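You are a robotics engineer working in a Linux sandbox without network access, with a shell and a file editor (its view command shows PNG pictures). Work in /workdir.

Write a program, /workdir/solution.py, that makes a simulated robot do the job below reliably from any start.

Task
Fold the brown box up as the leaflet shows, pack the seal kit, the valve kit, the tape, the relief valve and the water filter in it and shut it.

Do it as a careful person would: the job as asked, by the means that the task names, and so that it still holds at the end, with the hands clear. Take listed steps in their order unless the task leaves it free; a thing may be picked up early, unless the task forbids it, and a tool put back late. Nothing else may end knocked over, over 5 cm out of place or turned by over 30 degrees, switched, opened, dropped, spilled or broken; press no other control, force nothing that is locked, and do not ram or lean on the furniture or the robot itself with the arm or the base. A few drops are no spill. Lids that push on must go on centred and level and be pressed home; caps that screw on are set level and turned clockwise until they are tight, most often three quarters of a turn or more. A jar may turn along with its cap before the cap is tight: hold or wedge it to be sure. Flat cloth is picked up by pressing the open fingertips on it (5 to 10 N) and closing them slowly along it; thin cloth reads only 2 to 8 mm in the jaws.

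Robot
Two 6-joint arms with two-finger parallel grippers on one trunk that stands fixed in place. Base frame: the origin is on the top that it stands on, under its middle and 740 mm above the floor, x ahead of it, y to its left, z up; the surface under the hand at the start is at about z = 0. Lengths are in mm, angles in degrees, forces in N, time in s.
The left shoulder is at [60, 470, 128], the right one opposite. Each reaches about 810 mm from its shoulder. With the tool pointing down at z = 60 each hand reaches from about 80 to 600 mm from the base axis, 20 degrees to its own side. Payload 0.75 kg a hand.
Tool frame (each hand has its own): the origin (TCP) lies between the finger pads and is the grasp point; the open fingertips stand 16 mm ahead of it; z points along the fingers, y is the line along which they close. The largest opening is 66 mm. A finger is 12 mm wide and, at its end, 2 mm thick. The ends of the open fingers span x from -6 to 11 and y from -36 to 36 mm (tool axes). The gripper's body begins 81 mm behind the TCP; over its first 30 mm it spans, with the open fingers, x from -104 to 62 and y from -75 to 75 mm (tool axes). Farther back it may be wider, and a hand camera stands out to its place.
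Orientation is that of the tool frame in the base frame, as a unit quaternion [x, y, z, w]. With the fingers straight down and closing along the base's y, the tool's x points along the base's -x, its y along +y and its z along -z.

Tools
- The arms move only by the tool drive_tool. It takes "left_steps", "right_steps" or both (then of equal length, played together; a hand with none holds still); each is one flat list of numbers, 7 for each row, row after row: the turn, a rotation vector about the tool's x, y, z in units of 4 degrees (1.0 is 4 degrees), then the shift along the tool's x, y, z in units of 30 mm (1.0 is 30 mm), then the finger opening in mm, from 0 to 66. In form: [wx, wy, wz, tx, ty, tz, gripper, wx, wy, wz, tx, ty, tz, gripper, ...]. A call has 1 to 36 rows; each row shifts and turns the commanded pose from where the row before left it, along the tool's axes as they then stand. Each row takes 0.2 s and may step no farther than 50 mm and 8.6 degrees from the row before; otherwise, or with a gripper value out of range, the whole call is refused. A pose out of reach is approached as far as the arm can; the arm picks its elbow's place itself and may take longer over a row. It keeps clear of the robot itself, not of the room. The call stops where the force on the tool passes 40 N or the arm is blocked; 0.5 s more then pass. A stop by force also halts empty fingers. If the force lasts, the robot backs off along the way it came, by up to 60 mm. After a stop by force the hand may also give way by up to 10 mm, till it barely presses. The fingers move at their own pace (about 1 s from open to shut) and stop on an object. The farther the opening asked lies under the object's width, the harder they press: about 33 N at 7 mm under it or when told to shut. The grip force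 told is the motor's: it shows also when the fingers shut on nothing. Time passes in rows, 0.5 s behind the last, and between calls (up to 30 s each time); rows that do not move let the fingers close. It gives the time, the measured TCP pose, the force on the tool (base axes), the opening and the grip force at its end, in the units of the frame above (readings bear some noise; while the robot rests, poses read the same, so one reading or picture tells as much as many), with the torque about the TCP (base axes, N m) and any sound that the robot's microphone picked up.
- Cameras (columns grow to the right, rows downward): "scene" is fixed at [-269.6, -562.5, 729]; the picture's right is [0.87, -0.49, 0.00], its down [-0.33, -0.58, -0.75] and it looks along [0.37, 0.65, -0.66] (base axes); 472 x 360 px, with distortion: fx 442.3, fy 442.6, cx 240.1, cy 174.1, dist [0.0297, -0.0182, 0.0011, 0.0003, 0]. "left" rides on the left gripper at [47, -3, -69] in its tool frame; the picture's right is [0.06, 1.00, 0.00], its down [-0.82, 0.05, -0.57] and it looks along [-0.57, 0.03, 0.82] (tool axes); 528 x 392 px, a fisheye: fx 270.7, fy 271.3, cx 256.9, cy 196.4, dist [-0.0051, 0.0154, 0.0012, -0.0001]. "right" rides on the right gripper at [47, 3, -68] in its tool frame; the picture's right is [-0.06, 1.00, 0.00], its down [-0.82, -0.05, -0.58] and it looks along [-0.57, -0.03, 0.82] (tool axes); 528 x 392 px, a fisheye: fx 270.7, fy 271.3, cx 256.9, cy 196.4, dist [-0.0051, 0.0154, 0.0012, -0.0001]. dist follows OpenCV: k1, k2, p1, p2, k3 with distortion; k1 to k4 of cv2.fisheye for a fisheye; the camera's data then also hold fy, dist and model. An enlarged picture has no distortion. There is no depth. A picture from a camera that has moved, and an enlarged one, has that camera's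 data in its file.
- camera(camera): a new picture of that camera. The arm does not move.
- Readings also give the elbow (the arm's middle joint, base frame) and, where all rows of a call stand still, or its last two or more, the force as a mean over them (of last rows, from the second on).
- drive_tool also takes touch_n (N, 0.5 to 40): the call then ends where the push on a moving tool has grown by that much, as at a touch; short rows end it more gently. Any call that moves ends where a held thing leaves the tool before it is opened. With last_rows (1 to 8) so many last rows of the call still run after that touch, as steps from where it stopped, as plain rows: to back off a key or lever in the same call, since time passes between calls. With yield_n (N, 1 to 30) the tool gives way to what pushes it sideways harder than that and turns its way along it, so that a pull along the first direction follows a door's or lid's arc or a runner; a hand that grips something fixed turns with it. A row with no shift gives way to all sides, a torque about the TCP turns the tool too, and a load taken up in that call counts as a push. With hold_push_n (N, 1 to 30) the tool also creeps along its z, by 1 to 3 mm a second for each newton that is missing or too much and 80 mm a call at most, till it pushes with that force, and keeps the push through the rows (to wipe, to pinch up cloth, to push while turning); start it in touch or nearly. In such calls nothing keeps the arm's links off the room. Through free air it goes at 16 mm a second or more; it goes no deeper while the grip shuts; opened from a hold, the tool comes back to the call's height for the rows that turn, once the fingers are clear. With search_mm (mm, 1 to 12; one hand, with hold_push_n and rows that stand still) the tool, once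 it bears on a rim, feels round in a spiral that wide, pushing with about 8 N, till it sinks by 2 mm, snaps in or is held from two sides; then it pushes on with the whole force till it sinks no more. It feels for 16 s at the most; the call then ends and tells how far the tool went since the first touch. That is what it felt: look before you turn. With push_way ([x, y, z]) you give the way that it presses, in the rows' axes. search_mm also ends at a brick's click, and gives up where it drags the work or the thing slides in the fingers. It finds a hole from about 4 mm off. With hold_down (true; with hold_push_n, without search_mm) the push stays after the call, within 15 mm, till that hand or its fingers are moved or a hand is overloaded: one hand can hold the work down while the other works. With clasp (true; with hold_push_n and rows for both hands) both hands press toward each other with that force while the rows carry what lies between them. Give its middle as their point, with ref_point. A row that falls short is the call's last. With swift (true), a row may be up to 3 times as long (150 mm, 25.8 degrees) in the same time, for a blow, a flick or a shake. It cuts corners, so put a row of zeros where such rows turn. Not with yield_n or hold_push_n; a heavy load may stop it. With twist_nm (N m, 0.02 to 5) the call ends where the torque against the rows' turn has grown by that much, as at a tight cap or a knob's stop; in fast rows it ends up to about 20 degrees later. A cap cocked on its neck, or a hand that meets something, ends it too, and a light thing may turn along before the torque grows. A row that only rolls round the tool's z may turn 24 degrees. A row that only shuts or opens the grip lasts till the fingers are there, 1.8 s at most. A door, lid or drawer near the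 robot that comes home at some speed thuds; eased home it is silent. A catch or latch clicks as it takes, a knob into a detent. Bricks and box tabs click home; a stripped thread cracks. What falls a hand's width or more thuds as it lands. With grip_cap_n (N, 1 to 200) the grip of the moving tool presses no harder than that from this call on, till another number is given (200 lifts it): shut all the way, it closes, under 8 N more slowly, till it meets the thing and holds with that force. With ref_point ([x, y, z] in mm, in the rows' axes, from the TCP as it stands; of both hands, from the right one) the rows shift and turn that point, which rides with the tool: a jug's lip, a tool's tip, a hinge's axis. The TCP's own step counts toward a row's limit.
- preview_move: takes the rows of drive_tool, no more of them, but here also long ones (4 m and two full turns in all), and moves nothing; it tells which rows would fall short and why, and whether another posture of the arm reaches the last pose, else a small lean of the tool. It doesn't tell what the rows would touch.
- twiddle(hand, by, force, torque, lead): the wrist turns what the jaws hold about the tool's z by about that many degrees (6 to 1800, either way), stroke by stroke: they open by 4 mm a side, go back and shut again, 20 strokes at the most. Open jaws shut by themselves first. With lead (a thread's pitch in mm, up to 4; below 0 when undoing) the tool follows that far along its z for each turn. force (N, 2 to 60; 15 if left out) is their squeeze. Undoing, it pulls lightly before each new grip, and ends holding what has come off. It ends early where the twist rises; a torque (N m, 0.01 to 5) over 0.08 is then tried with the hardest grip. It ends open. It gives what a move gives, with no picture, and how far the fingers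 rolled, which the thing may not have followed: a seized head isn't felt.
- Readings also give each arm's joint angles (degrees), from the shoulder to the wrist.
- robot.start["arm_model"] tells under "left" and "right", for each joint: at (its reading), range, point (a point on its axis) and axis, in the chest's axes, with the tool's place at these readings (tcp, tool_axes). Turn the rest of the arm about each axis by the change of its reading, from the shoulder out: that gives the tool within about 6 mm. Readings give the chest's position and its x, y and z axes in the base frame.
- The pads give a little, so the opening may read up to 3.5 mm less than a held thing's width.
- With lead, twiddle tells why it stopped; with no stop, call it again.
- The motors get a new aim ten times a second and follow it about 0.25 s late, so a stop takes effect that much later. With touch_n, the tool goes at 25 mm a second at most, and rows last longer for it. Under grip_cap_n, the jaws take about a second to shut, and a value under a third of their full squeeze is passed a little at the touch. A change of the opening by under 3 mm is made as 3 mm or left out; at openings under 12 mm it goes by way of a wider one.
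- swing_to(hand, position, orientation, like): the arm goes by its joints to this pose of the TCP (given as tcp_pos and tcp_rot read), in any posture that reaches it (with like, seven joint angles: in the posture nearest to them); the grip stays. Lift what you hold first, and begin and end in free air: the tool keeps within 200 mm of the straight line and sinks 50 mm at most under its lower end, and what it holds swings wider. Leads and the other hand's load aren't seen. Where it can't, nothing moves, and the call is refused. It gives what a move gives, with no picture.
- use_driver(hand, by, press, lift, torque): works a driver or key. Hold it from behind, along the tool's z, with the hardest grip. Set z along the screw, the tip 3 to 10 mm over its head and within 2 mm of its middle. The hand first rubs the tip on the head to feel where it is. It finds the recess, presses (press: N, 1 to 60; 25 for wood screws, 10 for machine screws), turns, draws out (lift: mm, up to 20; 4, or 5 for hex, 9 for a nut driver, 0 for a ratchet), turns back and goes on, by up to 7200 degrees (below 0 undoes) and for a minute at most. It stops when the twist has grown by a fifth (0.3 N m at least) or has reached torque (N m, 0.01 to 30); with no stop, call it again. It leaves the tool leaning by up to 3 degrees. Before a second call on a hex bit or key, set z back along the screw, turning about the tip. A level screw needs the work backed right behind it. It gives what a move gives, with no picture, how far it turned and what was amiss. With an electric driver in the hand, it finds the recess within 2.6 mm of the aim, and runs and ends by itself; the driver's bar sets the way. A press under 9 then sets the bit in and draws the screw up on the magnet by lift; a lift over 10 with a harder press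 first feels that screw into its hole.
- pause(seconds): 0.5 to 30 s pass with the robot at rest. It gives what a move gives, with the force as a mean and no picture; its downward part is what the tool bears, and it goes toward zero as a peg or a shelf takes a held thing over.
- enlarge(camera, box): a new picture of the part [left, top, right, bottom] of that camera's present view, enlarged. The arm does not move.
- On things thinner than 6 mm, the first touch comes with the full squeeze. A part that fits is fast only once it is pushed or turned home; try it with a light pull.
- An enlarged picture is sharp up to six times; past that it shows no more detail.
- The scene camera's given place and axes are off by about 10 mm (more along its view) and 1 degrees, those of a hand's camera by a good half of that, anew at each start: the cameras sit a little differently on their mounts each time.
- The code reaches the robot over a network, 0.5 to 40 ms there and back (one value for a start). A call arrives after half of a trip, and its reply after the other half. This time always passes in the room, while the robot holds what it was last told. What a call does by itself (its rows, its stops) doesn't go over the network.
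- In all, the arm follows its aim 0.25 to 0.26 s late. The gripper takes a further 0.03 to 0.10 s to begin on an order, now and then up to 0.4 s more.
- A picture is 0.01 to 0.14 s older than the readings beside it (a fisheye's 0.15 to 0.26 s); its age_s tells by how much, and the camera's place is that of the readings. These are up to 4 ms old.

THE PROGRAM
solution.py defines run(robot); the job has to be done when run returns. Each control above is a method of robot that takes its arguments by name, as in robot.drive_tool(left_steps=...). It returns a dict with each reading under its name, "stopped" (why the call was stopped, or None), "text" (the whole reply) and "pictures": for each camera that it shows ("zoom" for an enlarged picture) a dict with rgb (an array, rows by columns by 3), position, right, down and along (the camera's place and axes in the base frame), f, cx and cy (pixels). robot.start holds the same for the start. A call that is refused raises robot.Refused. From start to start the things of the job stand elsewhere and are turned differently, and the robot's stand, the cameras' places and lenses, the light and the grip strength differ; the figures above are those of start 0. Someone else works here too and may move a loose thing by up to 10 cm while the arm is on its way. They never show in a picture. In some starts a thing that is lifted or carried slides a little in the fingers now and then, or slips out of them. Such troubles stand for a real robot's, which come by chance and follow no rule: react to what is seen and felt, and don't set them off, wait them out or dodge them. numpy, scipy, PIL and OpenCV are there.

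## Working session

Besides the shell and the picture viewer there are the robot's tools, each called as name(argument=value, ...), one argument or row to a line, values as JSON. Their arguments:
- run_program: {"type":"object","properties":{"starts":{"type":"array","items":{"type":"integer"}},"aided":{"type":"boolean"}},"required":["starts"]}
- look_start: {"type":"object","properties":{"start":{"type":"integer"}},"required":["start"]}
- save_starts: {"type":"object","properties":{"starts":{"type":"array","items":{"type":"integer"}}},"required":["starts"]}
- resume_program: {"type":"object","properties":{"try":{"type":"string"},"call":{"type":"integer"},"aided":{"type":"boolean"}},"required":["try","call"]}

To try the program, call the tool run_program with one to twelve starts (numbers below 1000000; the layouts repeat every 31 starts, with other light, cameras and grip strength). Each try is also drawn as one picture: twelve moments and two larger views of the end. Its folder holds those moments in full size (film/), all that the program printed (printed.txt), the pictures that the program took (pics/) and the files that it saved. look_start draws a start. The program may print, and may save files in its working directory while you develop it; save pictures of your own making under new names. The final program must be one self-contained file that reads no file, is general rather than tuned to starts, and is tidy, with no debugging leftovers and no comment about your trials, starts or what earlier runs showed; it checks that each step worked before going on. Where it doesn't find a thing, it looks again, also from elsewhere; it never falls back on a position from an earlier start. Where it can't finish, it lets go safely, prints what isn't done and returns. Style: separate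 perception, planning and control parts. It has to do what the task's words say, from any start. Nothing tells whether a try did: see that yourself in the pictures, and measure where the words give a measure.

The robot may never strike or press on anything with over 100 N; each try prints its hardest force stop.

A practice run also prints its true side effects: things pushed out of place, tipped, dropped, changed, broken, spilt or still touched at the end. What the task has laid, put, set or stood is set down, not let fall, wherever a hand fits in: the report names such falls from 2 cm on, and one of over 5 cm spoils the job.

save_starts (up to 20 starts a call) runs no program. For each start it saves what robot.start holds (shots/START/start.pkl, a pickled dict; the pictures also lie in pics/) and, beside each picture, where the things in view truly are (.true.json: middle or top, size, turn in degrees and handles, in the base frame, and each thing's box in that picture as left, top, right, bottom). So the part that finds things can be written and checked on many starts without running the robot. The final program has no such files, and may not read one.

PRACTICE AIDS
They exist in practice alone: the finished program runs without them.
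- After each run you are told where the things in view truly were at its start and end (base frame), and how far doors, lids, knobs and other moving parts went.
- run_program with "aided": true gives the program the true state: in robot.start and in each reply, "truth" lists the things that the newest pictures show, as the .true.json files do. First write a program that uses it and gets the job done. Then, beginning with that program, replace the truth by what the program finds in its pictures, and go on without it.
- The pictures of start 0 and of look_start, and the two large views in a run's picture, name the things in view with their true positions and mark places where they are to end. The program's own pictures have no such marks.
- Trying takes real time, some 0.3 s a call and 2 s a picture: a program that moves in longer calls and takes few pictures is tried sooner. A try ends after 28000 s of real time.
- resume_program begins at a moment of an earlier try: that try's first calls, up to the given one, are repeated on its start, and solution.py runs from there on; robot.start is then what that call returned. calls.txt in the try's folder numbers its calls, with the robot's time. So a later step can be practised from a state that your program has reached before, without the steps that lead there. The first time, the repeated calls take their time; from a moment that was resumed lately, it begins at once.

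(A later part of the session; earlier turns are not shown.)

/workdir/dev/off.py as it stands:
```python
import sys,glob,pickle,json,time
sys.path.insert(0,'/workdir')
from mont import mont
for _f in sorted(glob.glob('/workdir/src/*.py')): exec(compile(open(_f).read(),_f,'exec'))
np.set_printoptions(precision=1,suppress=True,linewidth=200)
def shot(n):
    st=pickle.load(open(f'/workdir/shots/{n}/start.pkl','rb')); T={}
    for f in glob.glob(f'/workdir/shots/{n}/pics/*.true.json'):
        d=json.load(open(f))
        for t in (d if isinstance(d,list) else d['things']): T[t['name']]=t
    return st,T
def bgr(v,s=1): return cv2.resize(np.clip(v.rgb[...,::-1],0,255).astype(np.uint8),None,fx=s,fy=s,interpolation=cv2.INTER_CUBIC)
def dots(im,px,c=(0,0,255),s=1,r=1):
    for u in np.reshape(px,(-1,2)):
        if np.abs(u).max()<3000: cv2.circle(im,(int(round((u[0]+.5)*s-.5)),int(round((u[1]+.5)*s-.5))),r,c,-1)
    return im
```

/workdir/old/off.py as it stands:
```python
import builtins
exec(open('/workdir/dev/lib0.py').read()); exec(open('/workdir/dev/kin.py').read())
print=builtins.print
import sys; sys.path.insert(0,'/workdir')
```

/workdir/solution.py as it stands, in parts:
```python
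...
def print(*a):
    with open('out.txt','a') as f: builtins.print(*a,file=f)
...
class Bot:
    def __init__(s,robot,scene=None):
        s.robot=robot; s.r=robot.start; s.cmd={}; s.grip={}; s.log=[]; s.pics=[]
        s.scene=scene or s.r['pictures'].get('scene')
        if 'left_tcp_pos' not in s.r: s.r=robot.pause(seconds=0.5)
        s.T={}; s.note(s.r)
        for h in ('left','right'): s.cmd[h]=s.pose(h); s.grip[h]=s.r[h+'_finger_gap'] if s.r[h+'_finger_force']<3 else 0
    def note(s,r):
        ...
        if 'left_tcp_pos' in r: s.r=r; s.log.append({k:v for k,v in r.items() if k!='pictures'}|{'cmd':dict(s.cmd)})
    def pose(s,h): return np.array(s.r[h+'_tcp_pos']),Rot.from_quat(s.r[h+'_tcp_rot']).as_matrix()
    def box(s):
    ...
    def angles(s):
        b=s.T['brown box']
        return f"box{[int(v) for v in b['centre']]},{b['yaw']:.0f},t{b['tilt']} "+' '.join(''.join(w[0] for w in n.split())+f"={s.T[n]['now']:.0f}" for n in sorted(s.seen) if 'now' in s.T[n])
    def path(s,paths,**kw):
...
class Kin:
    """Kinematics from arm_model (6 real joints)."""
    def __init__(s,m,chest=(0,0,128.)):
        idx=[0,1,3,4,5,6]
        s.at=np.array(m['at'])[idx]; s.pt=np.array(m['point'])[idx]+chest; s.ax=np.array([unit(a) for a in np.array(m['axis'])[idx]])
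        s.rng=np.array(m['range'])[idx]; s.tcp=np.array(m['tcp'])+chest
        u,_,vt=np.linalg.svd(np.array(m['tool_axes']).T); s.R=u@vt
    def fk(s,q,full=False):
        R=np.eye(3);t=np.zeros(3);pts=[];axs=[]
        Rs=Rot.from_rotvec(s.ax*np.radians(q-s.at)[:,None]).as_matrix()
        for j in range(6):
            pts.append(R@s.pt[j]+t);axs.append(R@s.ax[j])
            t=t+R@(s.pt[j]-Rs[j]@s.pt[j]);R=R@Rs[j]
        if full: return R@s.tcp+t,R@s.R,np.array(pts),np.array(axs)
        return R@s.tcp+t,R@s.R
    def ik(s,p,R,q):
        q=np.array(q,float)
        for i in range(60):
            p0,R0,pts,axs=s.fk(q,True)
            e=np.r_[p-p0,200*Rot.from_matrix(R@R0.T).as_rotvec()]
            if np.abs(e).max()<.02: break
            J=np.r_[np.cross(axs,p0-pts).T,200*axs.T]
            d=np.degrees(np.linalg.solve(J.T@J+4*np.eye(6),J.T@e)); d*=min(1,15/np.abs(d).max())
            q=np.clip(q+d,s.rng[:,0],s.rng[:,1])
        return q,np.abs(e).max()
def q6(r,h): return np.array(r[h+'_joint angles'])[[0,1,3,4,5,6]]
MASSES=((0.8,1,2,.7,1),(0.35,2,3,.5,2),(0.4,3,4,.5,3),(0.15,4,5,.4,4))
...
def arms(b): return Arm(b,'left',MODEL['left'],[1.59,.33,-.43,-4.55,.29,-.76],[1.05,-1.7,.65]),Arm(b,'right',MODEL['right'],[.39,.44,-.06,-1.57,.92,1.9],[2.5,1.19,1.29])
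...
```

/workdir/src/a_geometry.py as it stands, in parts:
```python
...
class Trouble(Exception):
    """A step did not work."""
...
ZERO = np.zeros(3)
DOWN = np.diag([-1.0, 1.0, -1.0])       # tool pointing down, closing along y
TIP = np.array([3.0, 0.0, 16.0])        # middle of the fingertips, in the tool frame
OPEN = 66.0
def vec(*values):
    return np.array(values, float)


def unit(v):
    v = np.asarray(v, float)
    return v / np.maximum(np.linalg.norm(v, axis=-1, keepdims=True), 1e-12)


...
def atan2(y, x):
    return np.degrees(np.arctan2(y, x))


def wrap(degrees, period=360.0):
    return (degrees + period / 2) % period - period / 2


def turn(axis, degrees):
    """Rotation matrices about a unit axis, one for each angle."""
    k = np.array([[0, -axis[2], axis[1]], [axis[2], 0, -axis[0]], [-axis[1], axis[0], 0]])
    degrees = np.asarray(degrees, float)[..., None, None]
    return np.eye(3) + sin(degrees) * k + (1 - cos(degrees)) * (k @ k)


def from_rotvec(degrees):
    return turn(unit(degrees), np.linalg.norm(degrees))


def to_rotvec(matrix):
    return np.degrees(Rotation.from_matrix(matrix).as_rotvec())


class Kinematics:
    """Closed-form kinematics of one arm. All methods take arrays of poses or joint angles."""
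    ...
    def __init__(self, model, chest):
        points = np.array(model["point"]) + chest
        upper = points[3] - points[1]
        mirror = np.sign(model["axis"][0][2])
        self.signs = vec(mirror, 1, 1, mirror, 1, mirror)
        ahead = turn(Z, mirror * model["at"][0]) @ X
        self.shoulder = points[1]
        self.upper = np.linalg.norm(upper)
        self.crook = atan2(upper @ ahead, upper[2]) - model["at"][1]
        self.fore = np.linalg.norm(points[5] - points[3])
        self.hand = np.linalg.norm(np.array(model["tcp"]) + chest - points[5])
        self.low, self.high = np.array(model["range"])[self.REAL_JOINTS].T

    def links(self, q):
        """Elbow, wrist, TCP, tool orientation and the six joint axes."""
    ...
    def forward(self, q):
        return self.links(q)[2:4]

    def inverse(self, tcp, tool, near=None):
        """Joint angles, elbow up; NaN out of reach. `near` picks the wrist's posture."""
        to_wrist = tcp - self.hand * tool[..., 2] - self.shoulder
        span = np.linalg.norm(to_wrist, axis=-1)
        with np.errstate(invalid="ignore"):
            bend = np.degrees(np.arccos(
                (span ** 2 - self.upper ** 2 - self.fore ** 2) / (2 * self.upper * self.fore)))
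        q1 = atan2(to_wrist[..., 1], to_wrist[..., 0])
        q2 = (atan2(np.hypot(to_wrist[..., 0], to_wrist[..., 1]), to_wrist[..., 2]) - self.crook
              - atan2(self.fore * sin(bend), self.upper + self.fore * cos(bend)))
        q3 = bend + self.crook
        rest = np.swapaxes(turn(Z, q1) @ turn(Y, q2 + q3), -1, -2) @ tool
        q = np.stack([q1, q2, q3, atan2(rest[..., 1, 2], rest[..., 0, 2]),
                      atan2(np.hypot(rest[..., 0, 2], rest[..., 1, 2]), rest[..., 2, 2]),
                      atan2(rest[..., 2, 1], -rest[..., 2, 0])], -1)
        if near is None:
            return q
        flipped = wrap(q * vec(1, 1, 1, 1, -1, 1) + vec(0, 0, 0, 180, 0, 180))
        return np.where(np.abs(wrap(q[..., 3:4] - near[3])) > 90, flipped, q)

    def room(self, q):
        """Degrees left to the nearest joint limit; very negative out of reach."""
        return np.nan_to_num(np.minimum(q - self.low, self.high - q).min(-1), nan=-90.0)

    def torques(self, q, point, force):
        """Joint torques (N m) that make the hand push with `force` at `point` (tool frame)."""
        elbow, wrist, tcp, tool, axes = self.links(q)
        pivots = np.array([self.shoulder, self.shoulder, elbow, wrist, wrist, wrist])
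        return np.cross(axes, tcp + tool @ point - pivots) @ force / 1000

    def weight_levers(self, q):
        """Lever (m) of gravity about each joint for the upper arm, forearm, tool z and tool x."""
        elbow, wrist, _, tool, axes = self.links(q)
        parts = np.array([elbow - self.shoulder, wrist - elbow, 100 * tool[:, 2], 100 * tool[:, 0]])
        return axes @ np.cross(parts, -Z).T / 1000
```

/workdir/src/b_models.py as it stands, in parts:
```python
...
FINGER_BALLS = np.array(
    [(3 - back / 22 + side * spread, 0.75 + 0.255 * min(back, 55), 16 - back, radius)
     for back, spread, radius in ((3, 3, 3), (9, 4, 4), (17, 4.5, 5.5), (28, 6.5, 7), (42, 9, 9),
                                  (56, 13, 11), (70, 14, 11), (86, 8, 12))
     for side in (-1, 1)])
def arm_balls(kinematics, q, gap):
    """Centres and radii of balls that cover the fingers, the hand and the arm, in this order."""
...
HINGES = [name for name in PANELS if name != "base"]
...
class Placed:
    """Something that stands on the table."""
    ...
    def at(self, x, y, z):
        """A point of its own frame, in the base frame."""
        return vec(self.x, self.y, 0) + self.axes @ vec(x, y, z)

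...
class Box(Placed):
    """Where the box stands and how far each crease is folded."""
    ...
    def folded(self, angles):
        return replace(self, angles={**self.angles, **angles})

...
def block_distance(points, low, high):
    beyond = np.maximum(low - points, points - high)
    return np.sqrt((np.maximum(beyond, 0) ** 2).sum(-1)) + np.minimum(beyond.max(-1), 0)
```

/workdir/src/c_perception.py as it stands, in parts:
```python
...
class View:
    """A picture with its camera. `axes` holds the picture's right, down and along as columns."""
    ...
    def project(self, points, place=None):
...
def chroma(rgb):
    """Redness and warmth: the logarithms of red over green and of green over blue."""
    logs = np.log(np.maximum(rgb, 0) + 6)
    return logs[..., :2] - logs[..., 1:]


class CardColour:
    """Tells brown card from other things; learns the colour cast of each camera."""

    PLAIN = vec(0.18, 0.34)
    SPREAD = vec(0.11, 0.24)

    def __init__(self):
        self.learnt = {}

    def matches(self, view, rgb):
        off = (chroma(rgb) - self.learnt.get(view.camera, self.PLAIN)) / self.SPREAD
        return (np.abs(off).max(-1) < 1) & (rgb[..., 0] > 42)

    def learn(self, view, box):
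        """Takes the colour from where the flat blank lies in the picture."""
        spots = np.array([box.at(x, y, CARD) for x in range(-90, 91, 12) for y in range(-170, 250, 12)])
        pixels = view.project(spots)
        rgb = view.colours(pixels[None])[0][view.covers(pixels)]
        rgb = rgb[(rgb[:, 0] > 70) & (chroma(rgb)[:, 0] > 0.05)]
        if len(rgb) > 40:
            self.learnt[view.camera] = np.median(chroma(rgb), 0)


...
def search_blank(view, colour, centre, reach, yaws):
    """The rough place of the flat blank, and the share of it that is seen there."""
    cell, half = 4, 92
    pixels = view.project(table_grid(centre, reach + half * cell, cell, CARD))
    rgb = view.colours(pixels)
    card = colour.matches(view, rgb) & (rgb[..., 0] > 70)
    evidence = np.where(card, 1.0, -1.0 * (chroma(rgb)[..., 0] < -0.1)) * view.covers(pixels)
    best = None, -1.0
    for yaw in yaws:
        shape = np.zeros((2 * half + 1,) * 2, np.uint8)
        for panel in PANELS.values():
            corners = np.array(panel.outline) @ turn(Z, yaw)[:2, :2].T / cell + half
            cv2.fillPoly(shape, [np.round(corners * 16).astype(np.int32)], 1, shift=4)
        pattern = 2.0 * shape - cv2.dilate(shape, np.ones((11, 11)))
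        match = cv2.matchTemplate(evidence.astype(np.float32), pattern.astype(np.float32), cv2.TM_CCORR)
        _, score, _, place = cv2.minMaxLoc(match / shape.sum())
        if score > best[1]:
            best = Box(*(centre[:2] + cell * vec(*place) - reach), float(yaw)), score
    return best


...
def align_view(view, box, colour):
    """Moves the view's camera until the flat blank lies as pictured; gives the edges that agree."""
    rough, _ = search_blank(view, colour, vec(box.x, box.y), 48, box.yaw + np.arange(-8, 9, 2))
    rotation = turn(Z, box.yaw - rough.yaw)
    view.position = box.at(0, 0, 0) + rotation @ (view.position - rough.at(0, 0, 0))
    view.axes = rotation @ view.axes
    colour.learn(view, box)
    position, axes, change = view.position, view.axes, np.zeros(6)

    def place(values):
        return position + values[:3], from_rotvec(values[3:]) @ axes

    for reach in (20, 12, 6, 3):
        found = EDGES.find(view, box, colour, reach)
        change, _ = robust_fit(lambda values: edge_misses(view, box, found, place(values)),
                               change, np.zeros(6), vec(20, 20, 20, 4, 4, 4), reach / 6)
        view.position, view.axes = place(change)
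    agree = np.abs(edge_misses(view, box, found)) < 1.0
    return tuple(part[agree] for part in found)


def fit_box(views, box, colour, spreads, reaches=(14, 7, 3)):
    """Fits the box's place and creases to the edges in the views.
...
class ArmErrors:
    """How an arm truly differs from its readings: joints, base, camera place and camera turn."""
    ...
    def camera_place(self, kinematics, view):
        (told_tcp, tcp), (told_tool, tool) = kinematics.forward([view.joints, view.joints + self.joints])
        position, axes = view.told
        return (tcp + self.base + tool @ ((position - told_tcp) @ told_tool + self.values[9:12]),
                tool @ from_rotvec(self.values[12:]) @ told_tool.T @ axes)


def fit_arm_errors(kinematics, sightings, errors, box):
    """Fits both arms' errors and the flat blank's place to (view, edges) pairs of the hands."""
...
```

```bash
cd /workdir && python3 - <<'E'
import re
def sub(f,a,b):
    s=open(f).read(); assert a in s,(f,a); open(f,'w').write(s.replace(a,b))
f='src/c_perception.py'
sub(f,'vec(0.18, 0.34)','vec(0.15, 0.30)')
sub(f,'(chroma(rgb)[:, 0] > 0.05)','(chroma(rgb)[:, 0] > -0.05)')
sub(f,'(chroma(rgb)[..., 0] < -0.1)','(chroma(rgb)[..., 0] < -0.15)')
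sub(f,'    rough, _ = search_blank(view, colour, vec(box.x, box.y), 48,','    colour.learn(view, box)\n    rough, _ = search_blank(view, colour, vec(box.x, box.y), 72,')
sub(f,'    view.axes = rotation @ view.axes\n    colour.learn(view, box)\n','    view.axes = rotation @ view.axes\n')
f='src/a_geometry.py'
sub(f,'''        with np.errstate(invalid="ignore"):
            bend = np.degrees(np.arccos(
                (span ** 2 - self.upper ** 2 - self.fore ** 2) / (2 * self.upper * self.fore)))
''','''        stretch = (span ** 2 - self.upper ** 2 - self.fore ** 2) / (2 * self.upper * self.fore)
        bend = np.degrees(np.arccos(np.clip(stretch, -1, 1)))
''')
sub(f,"elbow up; NaN out of reach.","elbow up and straight if out of reach.")
sub(f,'''        """Degrees left to the nearest joint limit; very negative out of reach."""
        return np.nan_to_num(np.minimum(q - self.low, self.high - q).min(-1), nan=-90.0)''','''        """Degrees left to the nearest joint limit; negative out of reach."""
        return np.minimum(q - self.low, self.high - q).min(-1)''')
sub(f,'[self.REAL_JOINTS].T\n','[self.REAL_JOINTS].T\n        self.low[2] = self.crook + 12       # keeps the elbow from locking straight\n')
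E
cat > sub.py <<'E'
def sub(f,a,b,n=1):
    f='/workdir/'+f; s=open(f).read(); assert a in s,(f,a); assert n==0 or s.count(a)==n,(f,a,s.count(a)); open(f,'w').write(s.replace(a,b))
E
cat > src/e_planning.py <<'E'


# ======================================================================================
# Planning
# ======================================================================================

@dataclass(frozen=True)
class Aim:
    """The tool's point `contact` is to be at `point`, pushing with `force`; gap None keeps the grip."""
    point: np.ndarray
    tool: np.ndarray
    gap: float = None
    force: np.ndarray = field(default_factory=ZERO.copy)
    contact: np.ndarray = field(default_factory=TIP.copy)

    @property
    def tcp(self):
        return self.point - self.tool @ self.contact

    def moved(self, shift, **changes):
        """The same aim shifted, and without force unless one is given."""
        return replace(self, **{"point": self.point + shift, "force": ZERO, **changes})


def posture(roll, lean=0.0, toward=0.0):
    """The downward tool, rolled about the vertical, its fingers then leant toward a bearing."""
    return turn(turn(Z, toward) @ -Y, lean) @ turn(Z, roll) @ DOWN


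def segment_distance(points, start, end):
    share = np.clip((points - start) @ (end - start) / ((end - start) ** 2).sum(), 0, 1)
    return np.linalg.norm(points - start - share[..., None] * (end - start), axis=-1)


@dataclass
class Room:
    """What stands on the table, as far as it is known."""
    box: Box = None
    leaflet: Placed = None
    board: Placed = None

    def distance(self, points):
        """Distance from everything that must not be touched: camera mast, leaflet and spares."""
        nearest = np.minimum(segment_distance(points, vec(0, 0, 60), vec(-170, 0, 700)) - 27,
                             np.maximum(np.hypot(points[..., 0], points[..., 1]) - 48, points[..., 2] - 55))
        if self.leaflet:
            local = self.leaflet.local(points)
            face = (local - vec(0, -LEAFLET[1], 0)) @ unit(vec(0, -LEAFLET[2], 2 * LEAFLET[1]))
            nearest = np.minimum(nearest, np.maximum(block_distance(local, LEAFLET * vec(-1, -1, 0), LEAFLET), face))
        if self.board:
            nearest = np.minimum(nearest, block_distance(self.board.local(points), BOARD * vec(-1, -1, 0), BOARD))
        return nearest


class Planner:
    """Finds postures and ways for one arm among the things on the table and the other arm."""

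    def __init__(self, arm, room, other_balls):
        self.arm, self.room, self.other_balls = arm, room, other_balls

    def clearance(self, q, gap, box=None, working=False):
        """Free space round the arm for each row of joint angles; working fingers may touch."""
        centres, radii = self.arm.balls(np.atleast_2d(q), gap)
        free = self.room.distance(centres)
        if self.other_balls:
            between = cdist(centres.reshape(-1, 3), self.other_balls[0]) - self.other_balls[1]
            free = np.minimum(free, between.min(1).reshape(free.shape) - 8)
        work = centres[..., 2]
        if box or self.room.box:
            work = np.minimum(work, (box or self.room.box).distance(centres))
        first = 2 * len(FINGER_BALLS) if working else 0
        free[:, first:] = np.minimum(free, work)[:, first:]
        return (free - radii).min(1)

    def merit(self, aims, boxes=None):
        """How well the arm can run through the aims: mm of free space, less for awkward joints."""
        q = self.arm.joints_for(aims)
        room = self.arm.kinematics.room(q).min()
        leap = np.abs(np.diff(q, axis=0)).max(initial=0)
        if room < 2 or q[:, 4].min() < 12 or leap > 120:
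            return -100.0 + min(room, 0)
        gap = max(self.arm.gap if aim.gap is None else aim.gap for aim in aims)
        if boxes:
            free = min(self.clearance(row, gap, box, True)[0] for row, box in zip(q, boxes))
        else:
            free = self.clearance(q, gap, working=True).min()
        awkward = max(0, 12 - room) + max(0, 30 - q[:, 4].min()) + max(0, 55 - q[:, 2].min())
        return min(free, 20) - 0.2 * awkward - 0.01 * np.abs(q[:, 3]).max()

    def route(self, goal, gap):
        """Joint angles to pass through on a free way to the goal."""
        start = self.arm.q
        needed = min(25.0, self.clearance([start, goal], gap).min() - 2)
        random = np.random.default_rng(0)
        ways = [[start, goal]]
        lifts = (0, 40, 90, 160, 240)
        for before, after in itertools.product(lifts, lifts):
            ways.append([start, self.raised(start, before), self.raised(goal, after), goal])
        for _ in range(150):
            middle = self.raised((start + goal) / 2, 120) + random.normal(size=6) * vec(20, 25, 25, 15, 25, 30)
            ways.append([start, self.raised(start, random.uniform(0, 120)), middle,
                         self.raised(goal, random.uniform(0, 120)), goal])
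        ways.sort(key=lambda way: np.linalg.norm(np.diff(way, axis=0) * vec(1, 1, 1, .3, .4, .2), axis=1).sum())
        best, most = None, -np.inf
        for way in ways:
            q = np.vstack([np.linspace(a, b, 2 + int(np.abs((b - a) * vec(1, 1, 1, .5, .5, .3)).max() / 2.5))
                           for a, b in zip(way, way[1:])])
            if self.arm.kinematics.room(q).min() < min(0, self.arm.kinematics.room(start)):
                continue
            if self.clearance(q[::5], gap).min() > most and self.clearance(q, gap).min() > most:
                best, most = way, self.clearance(q, gap).min()
                if most >= needed:
                    break
        if most < min(needed, 4):
            raise Trouble(f"the {self.arm.hand} arm has no free way")
        return best

    def raised(self, q, height):
        """The same wrist angles with the wrist so much higher."""
        tcp, tool = self.arm.kinematics.forward(q)
        higher = self.arm.kinematics.inverse(tcp + height * Z, tool, q)
        if self.arm.kinematics.room(higher) > 2 and higher[4] > 12:
            return higher
        return q - vec(0, height / 10, 0, 0, 0, 0)

    def lookouts(self, mount, targets, distances, count=400):
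        """Free postures from which the hand's camera sees one of the targets."""
        random = np.random.default_rng(1)
        place, axes = mount
        gaze = axes @ unit(vec(0, -0.3, 1))     # above the fingers, which fill the picture's foot
        aims = []
        for _ in range(count):
            target = targets[random.integers(len(targets))]
            away = target - self.arm.kinematics.shoulder
            bearing = atan2(away[1], away[0])
            tool = posture(bearing + random.uniform(-160, 160), random.uniform(0, 50),
                           bearing + random.uniform(-130, 130))
            aims.append(Aim(target, tool, contact=place + random.uniform(*distances) * gaze))
        q = self.arm.joints_for(aims)
        steep = np.array([(aim.tool @ gaze)[2] < -0.6 for aim in aims])
        q = q[steep & (self.arm.kinematics.room(q) > 10) & (q[:, 4] > 22) & (np.abs(q[:, 3]) < 70)]
        return q[self.clearance(q, OPEN) > 40] if len(q) else q


def spread_out(postures, count):
    """So many of the postures as unlike each other as can be, in the order of their roll."""
    scaled = postures * vec(2, 2, 2, 1.5, 1.5, 0.5)
    chosen = [np.linalg.norm(scaled - scaled.mean(0), axis=1).argmin()]
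    while len(chosen) < min(count, len(postures)):
        chosen.append(cdist(scaled, scaled[chosen]).min(1).argmax())
    return sorted(postures[chosen], key=lambda q: q[5])
E
cat >> src/b_models.py <<'E'


LEAFLET = vec(210, 96, 265)     # half width, half depth and height of the leaning leaflet
BOARD = vec(150, 110, 36)       # half length, half width and height of the board with the spares
E
cat > src/f_control.py <<'E'


# ======================================================================================
# Control
# ======================================================================================

class Link:
    """The calls to the robot, and its latest readings."""

    def __init__(self, robot):
        self.robot = robot
        self.readings = robot.start

    def call(self, name, **arguments):
        try:
            reply = getattr(self.robot, name)(**arguments)
        except self.robot.Refused as refusal:
            raise Trouble(f"{name} was refused: {refusal}") from refusal
        if "left_tcp_pos" in reply:
            self.readings = reply
        return reply


class Arm:
    """Moves one hand to true poses, allowing for the errors, sag and friction of its soft joints."""

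    WEIGHTS = vec(22.7, 14.2, 9.4, -1.7)                # N, to go with Kinematics.weight_levers
    SAG = vec(0, 0.14, 0.11, 0.3, 0.3, 0)               # degrees for each N m of weight
    GIVE = vec(0.7, 0.125, 0.135, 0.4, 0.8, 3.0)        # degrees for each N m of push
    LAG = vec(0.28, 0.38, 0.55, 0.18, 0.15, 0.35)       # degrees that friction holds a joint back
    LOADED_LAG = vec(0, 0.035, 0, 0, 0, 0)              # the same for each N m of weight

    def __init__(self, link, hand):
        self.link, self.hand = link, hand
        start = link.readings
        self.kinematics = Kinematics(start["arm_model"][hand], vec(*start["chest position"]))
        self.errors = ArmErrors()
        tcp, tool = self.read_pose()
        camera = View(hand, start["pictures"][hand])
        self.mount = (camera.position - tcp) @ tool, tool.T @ camera.axes
        self.gap = OPEN
        self.restart()

    def restart(self):
        """Takes the arm as it stands. What the robot now holds as its command is known roughly only."""
        self.q = self.joints()
        self.aim = self.pose()
        self.lead, self.bias = np.zeros(6), np.zeros(6)
        self.commanded = self.command(self.q, ZERO, TIP)
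        self.in_step = False

    def read(self, name):
        return self.link.readings[f"{self.hand}_{name}"]

    def read_pose(self):
        return vec(*self.read("tcp_pos")), Rotation.from_quat(self.read("tcp_rot")).as_matrix()

    def read_joints(self):
        rounded = np.array(self.read("joint angles"))[Kinematics.REAL_JOINTS] * self.kinematics.signs
        return self.kinematics.inverse(*self.read_pose(), rounded)

    def joints(self):
        return self.read_joints() + self.errors.joints

    def aim_of(self, q, contact=TIP):
        tcp, tool = self.kinematics.forward(q)
        return Aim(tcp + self.errors.base + tool @ contact, tool, contact=contact)

    def pose(self, contact=TIP):
        """Where the hand truly is."""
        return self.aim_of(self.joints(), contact)

    def miss(self):
        """From the last aim to where its point truly is."""
        return self.pose(self.aim.contact).point - self.aim.point

    def joints_for(self, aims, near=None):
        return self.kinematics.inverse(np.array([aim.tcp for aim in aims]) - self.errors.base,
                                       np.array([aim.tool for aim in aims]), near)

    def balls(self, q=None, gap=None):
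        centres, radii = arm_balls(self.kinematics, self.joints() if q is None else q,
                                   self.read("finger_gap") if gap is None else gap)
        return centres + self.errors.base, radii

    def command(self, q, force, contact):
        """The pose to ask for so that the joints come to rest at q and push with the force."""
        weight = self.kinematics.weight_levers(q) @ self.WEIGHTS
        return self.kinematics.forward(
            q - self.errors.joints - self.bias - self.SAG * weight
            + self.lead * (self.LAG + self.LOADED_LAG * np.abs(weight))
            + self.GIVE * self.kinematics.torques(q, contact, force))

    def rows_to(self, q, aim):
        """The rows of drive_tool for one small step, to the joint angles that belong to the aim."""
        self.lead = np.clip(self.lead + (q - self.q) / 0.08, -1, 1)
        self.q, self.aim = q, aim
        self.gap = self.gap if aim.gap is None else aim.gap
        (tcp, tool), self.commanded = self.commanded, self.command(q, aim.force, aim.contact)
        shift, twist = self.commanded[0] - tcp, to_rotvec(tool.T @ self.commanded[1])
        parts = 1 + int(max(np.linalg.norm(shift) / 48, np.linalg.norm(twist) / 8.4))
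        return [[*(twist / parts / 4), *(shift / parts / 30 @ tool @ from_rotvec(twist * k / parts)), self.gap]
                for k in range(parts)]

    def rows_along(self, aims, speed=60.0, rest=0):
        """Rows that run straight from aim to aim at so many mm a second, then stand still."""
        steps, last = [], self.aim
        for aim in aims:
            start = last.tcp + last.tool @ aim.contact
            twist = to_rotvec(last.tool.T @ aim.tool)
            count = 1 + int(max(np.linalg.norm(aim.point - start) / (0.2 * speed),
                                np.linalg.norm(twist) / min(7.0, 0.3 * speed),
                                np.linalg.norm(aim.force - last.force) / 5))
            for share in np.arange(1, count + 1) / count:
                steps.append(replace(aim, point=start + share * (aim.point - start),
                                     tool=last.tool @ from_rotvec(share * twist),
                                     force=last.force + share * (aim.force - last.force)))
            last = aim
        steps += [last] * rest
        joints = self.joints_for(steps, self.q)
        if self.kinematics.room(joints).min() < min(0, self.kinematics.room(self.q)) - 1:
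            raise Trouble(f"the {self.hand} arm does not reach")
        return [row for q, step in zip(joints, steps) for row in self.rows_to(q, step)]

    def rows_through(self, way, gap=None):
        """Rows that run through a list of joint angles, easing in and out."""
        way = np.array(way)
        change = np.abs(np.diff(way, axis=0))
        length = np.r_[0, np.cumsum(np.linalg.norm(change / vec(3.5, 4, 5, 7.5, 7.5, 7.5), axis=1) + 1e-6)]
        pace = np.ones(int(length[-1]) + 3)
        pace[[0, -2, -1]] = 0.5, 0.6, 0.25
        along = np.cumsum(pace) / pace.sum() * length[-1]
        joints = np.array([np.interp(along, length, way[:, k]) for k in range(6)]).T
        return [row for q in joints for row in self.rows_to(q, replace(self.aim_of(q), gap=gap))]

    def follow(self, aims, speed=60.0, rest=0, **options):
        return play({self: self.rows_along(aims, speed, rest)}, **options)

    def shift(self, by, speed=60.0, rest=0, **changes):
        return self.follow([self.aim.moved(by, **changes)], speed, rest)

    def trim(self):
        """In free air: takes what the joints are still off by into all further commands."""
        off = self.joints() - self.q
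        self.bias = np.clip(self.bias + 0.8 * off, -1.5, 1.5)
        self.q = self.joints()

    def swing(self, q):
        """Goes there by the robot's own joint move, after which its command is known exactly."""
        self.lead, self.bias = np.sign(q - self.q), np.zeros(6)
        tcp, tool = self.command(q, ZERO, TIP)
        like = np.insert(q * self.kinematics.signs, 2, 0)
        reply = self.link.call("swing_to", hand=self.hand, position=tcp.tolist(), like=like.tolist(),
                               orientation=Rotation.from_matrix(tool).as_quat().tolist())
        self.q, self.aim, self.commanded, self.in_step = q, self.aim_of(q), (tcp, tool), True
        if reply["stopped"]:
            self.restart()
            raise Trouble(reply["stopped"])


def play(rows, **options):
    """Runs rows for one arm or for both together; gives the text of the replies."""
    link = next(iter(rows)).link
    count = max(len(own) for own in rows.values())
    rows = {arm: own + [[0] * 6 + [arm.gap]] * (count - len(own)) for arm, own in rows.items()}
    text = ""
    for first in range(0, count, 36):
        steps = {f"{arm.hand}_steps": np.ravel(own[first:first + 36]).tolist() for arm, own in rows.items()}
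        reply = link.call("drive_tool", **steps, **options)
        text += reply["text"]
        if reply["stopped"] or "out of reach" in reply["text"]:
            for arm in rows:
                arm.restart()
            raise Trouble(reply["stopped"] or "a move fell short")
    return text
E
cat > src/g_job.py <<'E'


class Cell:
    """Both arms, the cameras and what is known of the table."""

    def __init__(self, robot):
        self.link = Link(robot)
        self.arms = {hand: Arm(self.link, hand) for hand in ("left", "right")}
        self.room = Room()
        self.colour = CardColour()
        self.scene = View("scene", robot.start["pictures"]["scene"])

    @property
    def box(self):
        return self.room.box

    def other(self, arm):
        return self.arms["left" if arm.hand == "right" else "right"]

    def planner(self, arm):
        return Planner(arm, self.room, self.other(arm).balls())

    def travel(self, arm, goal, gap=None):
        """Goes through free air to an aim or to joint angles."""
        if isinstance(goal, Aim):
            goal, gap = arm.joints_for([goal])[0], goal.gap
        way = self.planner(arm).route(goal, max(arm.read("finger_gap"), gap or 0))
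        arm.bias = np.zeros(6)
        play({arm: arm.rows_through(way, gap)})

    def look(self, arm):
        """A picture by the hand's camera, with that camera's true place."""
        self.link.call("pause", seconds=0.5)
        view = View(arm.hand, self.link.call("camera", camera=arm.hand)["pictures"][arm.hand])
        view.joints = arm.read_joints()
        view.position, view.axes = arm.errors.camera_place(arm.kinematics, view)
        view.hands = self.hand_balls()
        return view

    def hand_balls(self):
        return tuple(np.concatenate(parts) for parts in zip(*(arm.balls() for arm in self.arms.values())))

    def zoom(self, point, width):
        """An enlarged picture by the scene camera of so many mm round a point."""
        scene = self.scene
        half = vec(0.5, 0.38) * width * scene.focal / np.linalg.norm(point - scene.position)
        size = vec(*scene.rgb.shape[1::-1])
        middle = np.clip(scene.project(point), np.minimum(half, size / 2), np.maximum(size - half, size / 2))
        corners = np.r_[np.maximum(middle - half, 0), np.minimum(middle + half, size)]
        reply = self.link.call("enlarge", camera="scene", box=corners.astype(int).tolist())
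        view = View("scene", reply["pictures"]["zoom"])
        view.position, view.axes = scene.position, scene.axes @ scene.told[1].T @ view.axes
        view.hands = self.hand_balls()
        return view

    def resting(self, arm):
        """Joint angles with the hand high and drawn back to its own side."""
        toward = self.box.at(0, 0, 0) - arm.kinematics.shoulder
        return vec(0.7 * atan2(toward[1], toward[0]), -38, 112, 0, 88, 0)

    def rest(self, arm):
        self.travel(arm, self.resting(arm))

    def find_blank(self):
        box, seen = search_blank(self.scene, self.colour, vec(120, 0), 320, range(0, 360, 6))
        self.colour.learn(self.scene, box)
        box, seen = search_blank(self.scene, self.colour, vec(box.x, box.y), 40, box.yaw + np.arange(-6, 7, 2))
        self.room.box, _ = fit_box([self.scene], box, self.colour, {"x": 10, "y": 10, "yaw": 3}, (6, 3))
        self.back, self.front = sorted(self.arms.values(), key=lambda arm: -box.local(arm.kinematics.shoulder)[1])

    def calibrate(self):
        """Learns the errors of arms and cameras from pictures of the flat blank."""
        kinematics = {hand: arm.kinematics for hand, arm in self.arms.items()}
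        sightings = []
        for arm in (self.back, self.front):
            targets = [self.box.at(x, y, 0) for x in (-110, 0, 110) for y in (-130, -60, 60, 130)]
            for q in spread_out(self.planner(arm).lookouts(arm.mount, targets, (170, 260), 900), 7):
                self.travel(arm, q)
                view = self.look(arm)
                edges = align_view(view, self.box, self.colour)
                if len(edges[0]) > 50:
                    sightings.append((view, edges))
                    errors, self.room.box, miss = fit_arm_errors(
                        kinematics, sightings, {hand: a.errors for hand, a in self.arms.items()}, self.box)
                    for hand, own in errors.items():
                        self.arms[hand].errors = own
                    note("calib", arm.hand, len(edges[0]), round(miss, 2))
            self.rest(arm)
        self.scene = View("scene", self.link.call("camera", camera="scene")["pictures"]["scene"])
        self.scene.hands = self.hand_balls()
        align_view(self.scene, self.box, self.colour)
E
cat > dev/dbg.py <<'E'

import pickle,time,os,traceback,builtins
np.set_printoptions(precision=1,suppress=True,linewidth=200)
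T={}; LOG=[]; CALLS=[0]; CELL=[None]; PICS=[]; SEEN=[]
def note(*a):
    with open('out.txt','a') as f: builtins.print(*a,file=f)
def _truth(r):
    if 'truth' in r: SEEN[:]=[t['name'].replace('brown box ','') for t in r['truth']]
    for t in r.get('truth',[]): T[t['name'].replace('brown box ','')]=t
_call=Link.call
def _dcall(self,name,**k):
    r=_call(self,name,**k); CALLS[0]+=1; _truth(r); c=CELL[0]
    if 'left_tcp_pos' in r:
        extra=[l for l in r['text'].split('\n') if l and not l.startswith(('time','left_','right_','chest','left joints','right joints','stops so far'))]
        if extra: note('  !',[e[:230] for e in extra])
        if c and name=='drive_tool': LOG.append({h:(a.read_joints(),a.kinematics.inverse(*a.commanded,a.q),a.lead.copy(),a.aim.force,a.kinematics.weight_levers(a.q),len(k.get(h+'_steps',[]))//7,a.read('wrist_force')) for h,a in c.arms.items()})
    return r
Link.call=_dcall
def _wrapview(f):
    def g(self,*a,**k):
        v=f(self,*a,**k); d=dict(v.__dict__); d['rgb']=np.round(v.rgb).astype(np.uint8); b=self.room.box
        PICS.append((d,(b.x,b.y,b.yaw,dict(b.angles)),dict(T),list(SEEN),CALLS[0])); return v
    return g
Cell.look=_wrapview(Cell.look); Cell.zoom=_wrapview(Cell.zoom)
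NAMES={'front':'front wall','rim':'wall top','inner':'inner wall','back':'back wall','flap':'lid flap','left wing':'left lid wing','right wing':'right lid wing'}
def true_angles(): return {n:T[NAMES.get(n,n)]['now'] for n in HINGES if NAMES.get(n,n) in T}
def true_box():
    b=T['brown box']; return Box(*b['centre'][:2],b['yaw']).folded(true_angles())
def short(n): return ''.join(w[0] for w in n.split()) if ' ' in n else n
def state():
    if 'brown box' not in T: return ''
    b=T['brown box']
    return f"[{b['centre'][0]:.0f} {b['centre'][1]:.0f} {b['yaw']:.0f}"+(f" t{b['tilt']}" if b.get('tilt') else '')+"] "+' '.join(f"{short(n)}{'=' if NAMES.get(n,n) in SEEN else '~'}{a:.0f}" for n,a in true_angles().items() if abs(a)>.5)
def show(arm,tag='',only=None):
    c=CELL[0]; B=c.box; s=state()
    if only: s=' '.join(w for w in s.split() if w[0] in '[-0123456789t' or w.replace('~','=').split('=')[0] in only.split())
    f=lambda v:' '.join(f'{x:.1f}' for x in v)
    note(f"{str(tag):6} #{CALLS[0]} {arm.hand[0]} ({f(B.local(arm.pose(arm.aim.contact).point))}) e({f(arm.miss()@B.axes)}) F({' '.join(f'{x:.0f}' for x in vec(*arm.read('wrist_force'))@B.axes)}) g{arm.read('finger_gap'):.0f}",s)
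def key(r): return '_'.join(f'{v:.0f}' for v in r['left_tcp_pos']+r['right_tcp_pos'])
def _plain(o):
    if type(o).__module__==Box.__module__: return {'__c':type(o).__name__,'d':{k:_plain(v) for k,v in o.__dict__.items() if k not in('link','front','back')}}
    if isinstance(o,dict): return {k:_plain(v) for k,v in o.items()}
    if isinstance(o,list): return [_plain(v) for v in o]
    return o
def _live(o):
    if isinstance(o,dict) and '__c' in o:
        x=object.__new__(globals()[o['__c']]); x.__dict__.update({k:_live(v) for k,v in o['d'].items()}); return x
    if isinstance(o,dict): return {k:_live(v) for k,v in o.items()}
    if isinstance(o,list): return [_live(v) for v in o]
    return o
def checkpoint(c,name):
    r=c.link.call('pause',seconds=0.5); note('CHECKPOINT',name,'call',CALLS[0],'t',r['time'],state())
    os.makedirs('/tmp/ck',exist_ok=True)
    pickle.dump((name,CALLS[0],_plain(c),c.front.hand,dict(T),np.r_[r['left_tcp_pos'],r['right_tcp_pos'],r['time']]),open(f"/tmp/ck/{r['time']:.1f}_{key(r)}.pkl",'wb'))
def restore(robot):
    import glob
    r=robot.start; k=np.r_[r['time'],r['left_tcp_pos'],r['right_tcp_pos']]
    f=min(glob.glob('/tmp/ck/*.pkl'),key=lambda f:np.abs(np.array([float(x) for x in f[8:-4].split('_')])-k).sum()-1e-6*os.path.getmtime(f))
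    name,CALLS[0],p,fh,t,_=pickle.load(open(f,'rb')); T.update(t); c=_live(p); c.link=Link(robot)
    for a in c.arms.values(): a.link=c.link
    c.front=c.arms[fh]; c.back=c.other(c.front); note('RESUMED',name,f,k); return c,name
def aided_room(c):
    for n,a in(('box leaflet','leaflet'),('spares board','board')):
        if n in T: setattr(c.room,a,Placed(*T[n]['centre'][:2],T[n]['yaw']))
    if c.room.leaflet is None and abs(wrap(c.box.yaw))<90: c.room.leaflet=Placed(385,85,-90)
def run(robot):
    t=time.time(); _truth(robot.start)
    try:
        if 'arm_model' in robot.start: c,name=Cell(robot),None
        else: c,name=restore(robot)
        CELL[0]=c; exp(c,name)
    except Exception: note(traceback.format_exc()[-900:])
    finally:
        pickle.dump((LOG,PICS),open('log.pkl','wb')); note('real',round(time.time()-t),'cpu',round(time.process_time()),state())
E
cat > dev/e.py <<'E'
def setup(c):
    c.find_blank(); aided_room(c)
    for a in c.arms.values():
        a.swing(c.planner(a).raised(a.q,30)); c.rest(a)
    c.zoom(vec(200,0,0),1500); aided_room(c)
    c.calibrate(); note(c.box.x,c.box.y,c.box.yaw,[a.errors.values for a in c.arms.values()])
    checkpoint(c,'cal')
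def exp(c,at):
    if at is None: setup(c)
E
cat > mk.sh <<'E'
cd /workdir; cat src/*.py dev/dbg.py dev/e.py > solution.py
E
cat > dry.py <<'E'
import sys,os
exec(open('/workdir/dev/off.py').read())
exec(compile(open('/workdir/solution.py').read(),'/workdir/solution.py','exec'))
os.makedirs('/tmp/dry',exist_ok=True); os.chdir('/tmp/dry')
class R:
    class Refused(Exception): pass
    def __init__(s,st):
        s.start=st; s.r=dict(st); s.K={h:Kinematics(st['arm_model'][h],vec(*st['chest position'])) for h in('left','right')}; s.c={}
    def put(s,h,p,Rm,q=None):
        K=s.K[h]; s.c[h]=p,Rm; q=K.inverse(p,Rm,np.array(q or s.r[h+'_joint angles'])[K.REAL_JOINTS]*K.signs); q=q+Arm.SAG*(K.weight_levers(q)@Arm.WEIGHTS); p,Rm=K.forward(q)
        s.r[h+'_tcp_pos']=list(p); s.r[h+'_tcp_rot']=list(Rotation.from_matrix(Rm).as_quat()); s.r[h+'_joint angles']=list(np.insert(q*K.signs,2,0))
    def out(s,t=0): s.r['time']+=t+.5; return dict(s.r,text='',stopped=None)
    def drive_tool(s,**k):
        n=0
        for h in('left','right'):
            for i,w in enumerate(np.reshape(k.get(h+'_steps',[]),(-1,7))):
                assert np.linalg.norm(w[:3])*4<8.6 and np.linalg.norm(w[3:6])*30<50
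                p,Rm=s.c[h]; s.put(h,p+Rm@w[3:6]*30,Rm@from_rotvec(w[:3]*4)); s.r[h+'_finger_gap']=w[6]; n=i+1
        return s.out(n*.2)
    def swing_to(s,hand,position,orientation,like=None):
        s.put(hand,np.array(position),Rotation.from_quat(orientation).as_matrix(),like); return s.out(1)
    def pause(s,**k): return s.out()
    def camera(s,camera): return {'pictures':s.start['pictures']}
    def enlarge(s,**k): return {'pictures':{'zoom':s.start['pictures']['scene']}}
def _cal(c): c.room.box=true_box()
Cell.calibrate=_cal
checkpoint=lambda c,n: note('CHECKPOINT',n,round(c.link.readings['time']))
Cell.measure=lambda c,*a,**k: None
DRY=True
for n in sys.argv[1:]:
    st,tr=shot(n); st['truth']=list(tr.values()); T.clear(); open('out.txt','w'); run(R(st))
    print('==',n,''.join(l[:200] for l in open('out.txt') if ' #' not in l or os.environ.get('V'))[-int(os.environ.get('L',1500)):])
E
./mk.sh; python3 dry.py 0 2 15
```

```text
== 0 79.0 160.0 8.0 [array([0., 0., 0., 0., 0., 0., 0., 0., 0., 0., 0., 0., 0., 0., 0.]), array([0., 0., 0., 0., 0., 0., 0., 0., 0., 0., 0., 0., 0., 0., 0.])]
CHECKPOINT cal 11
real 1 cpu 2 [79 160 8] 

== 2 186.0 -96.0 -165.0 [array([0., 0., 0., 0., 0., 0., 0., 0., 0., 0., 0., 0., 0., 0., 0.]), array([0., 0., 0., 0., 0., 0., 0., 0., 0., 0., 0., 0., 0., 0., 0.])]
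CHECKPOINT cal 12
real 1 cpu 2 [186 -96 -165] 

== 15 80.0 159.0 1.0 [array([0., 0., 0., 0., 0., 0., 0., 0., 0., 0., 0., 0., 0., 0., 0.]), array([0., 0., 0., 0., 0., 0., 0., 0., 0., 0., 0., 0., 0., 0., 0.])]
CHECKPOINT cal 14
real 1 cpu 3 [80 159 1] 
```

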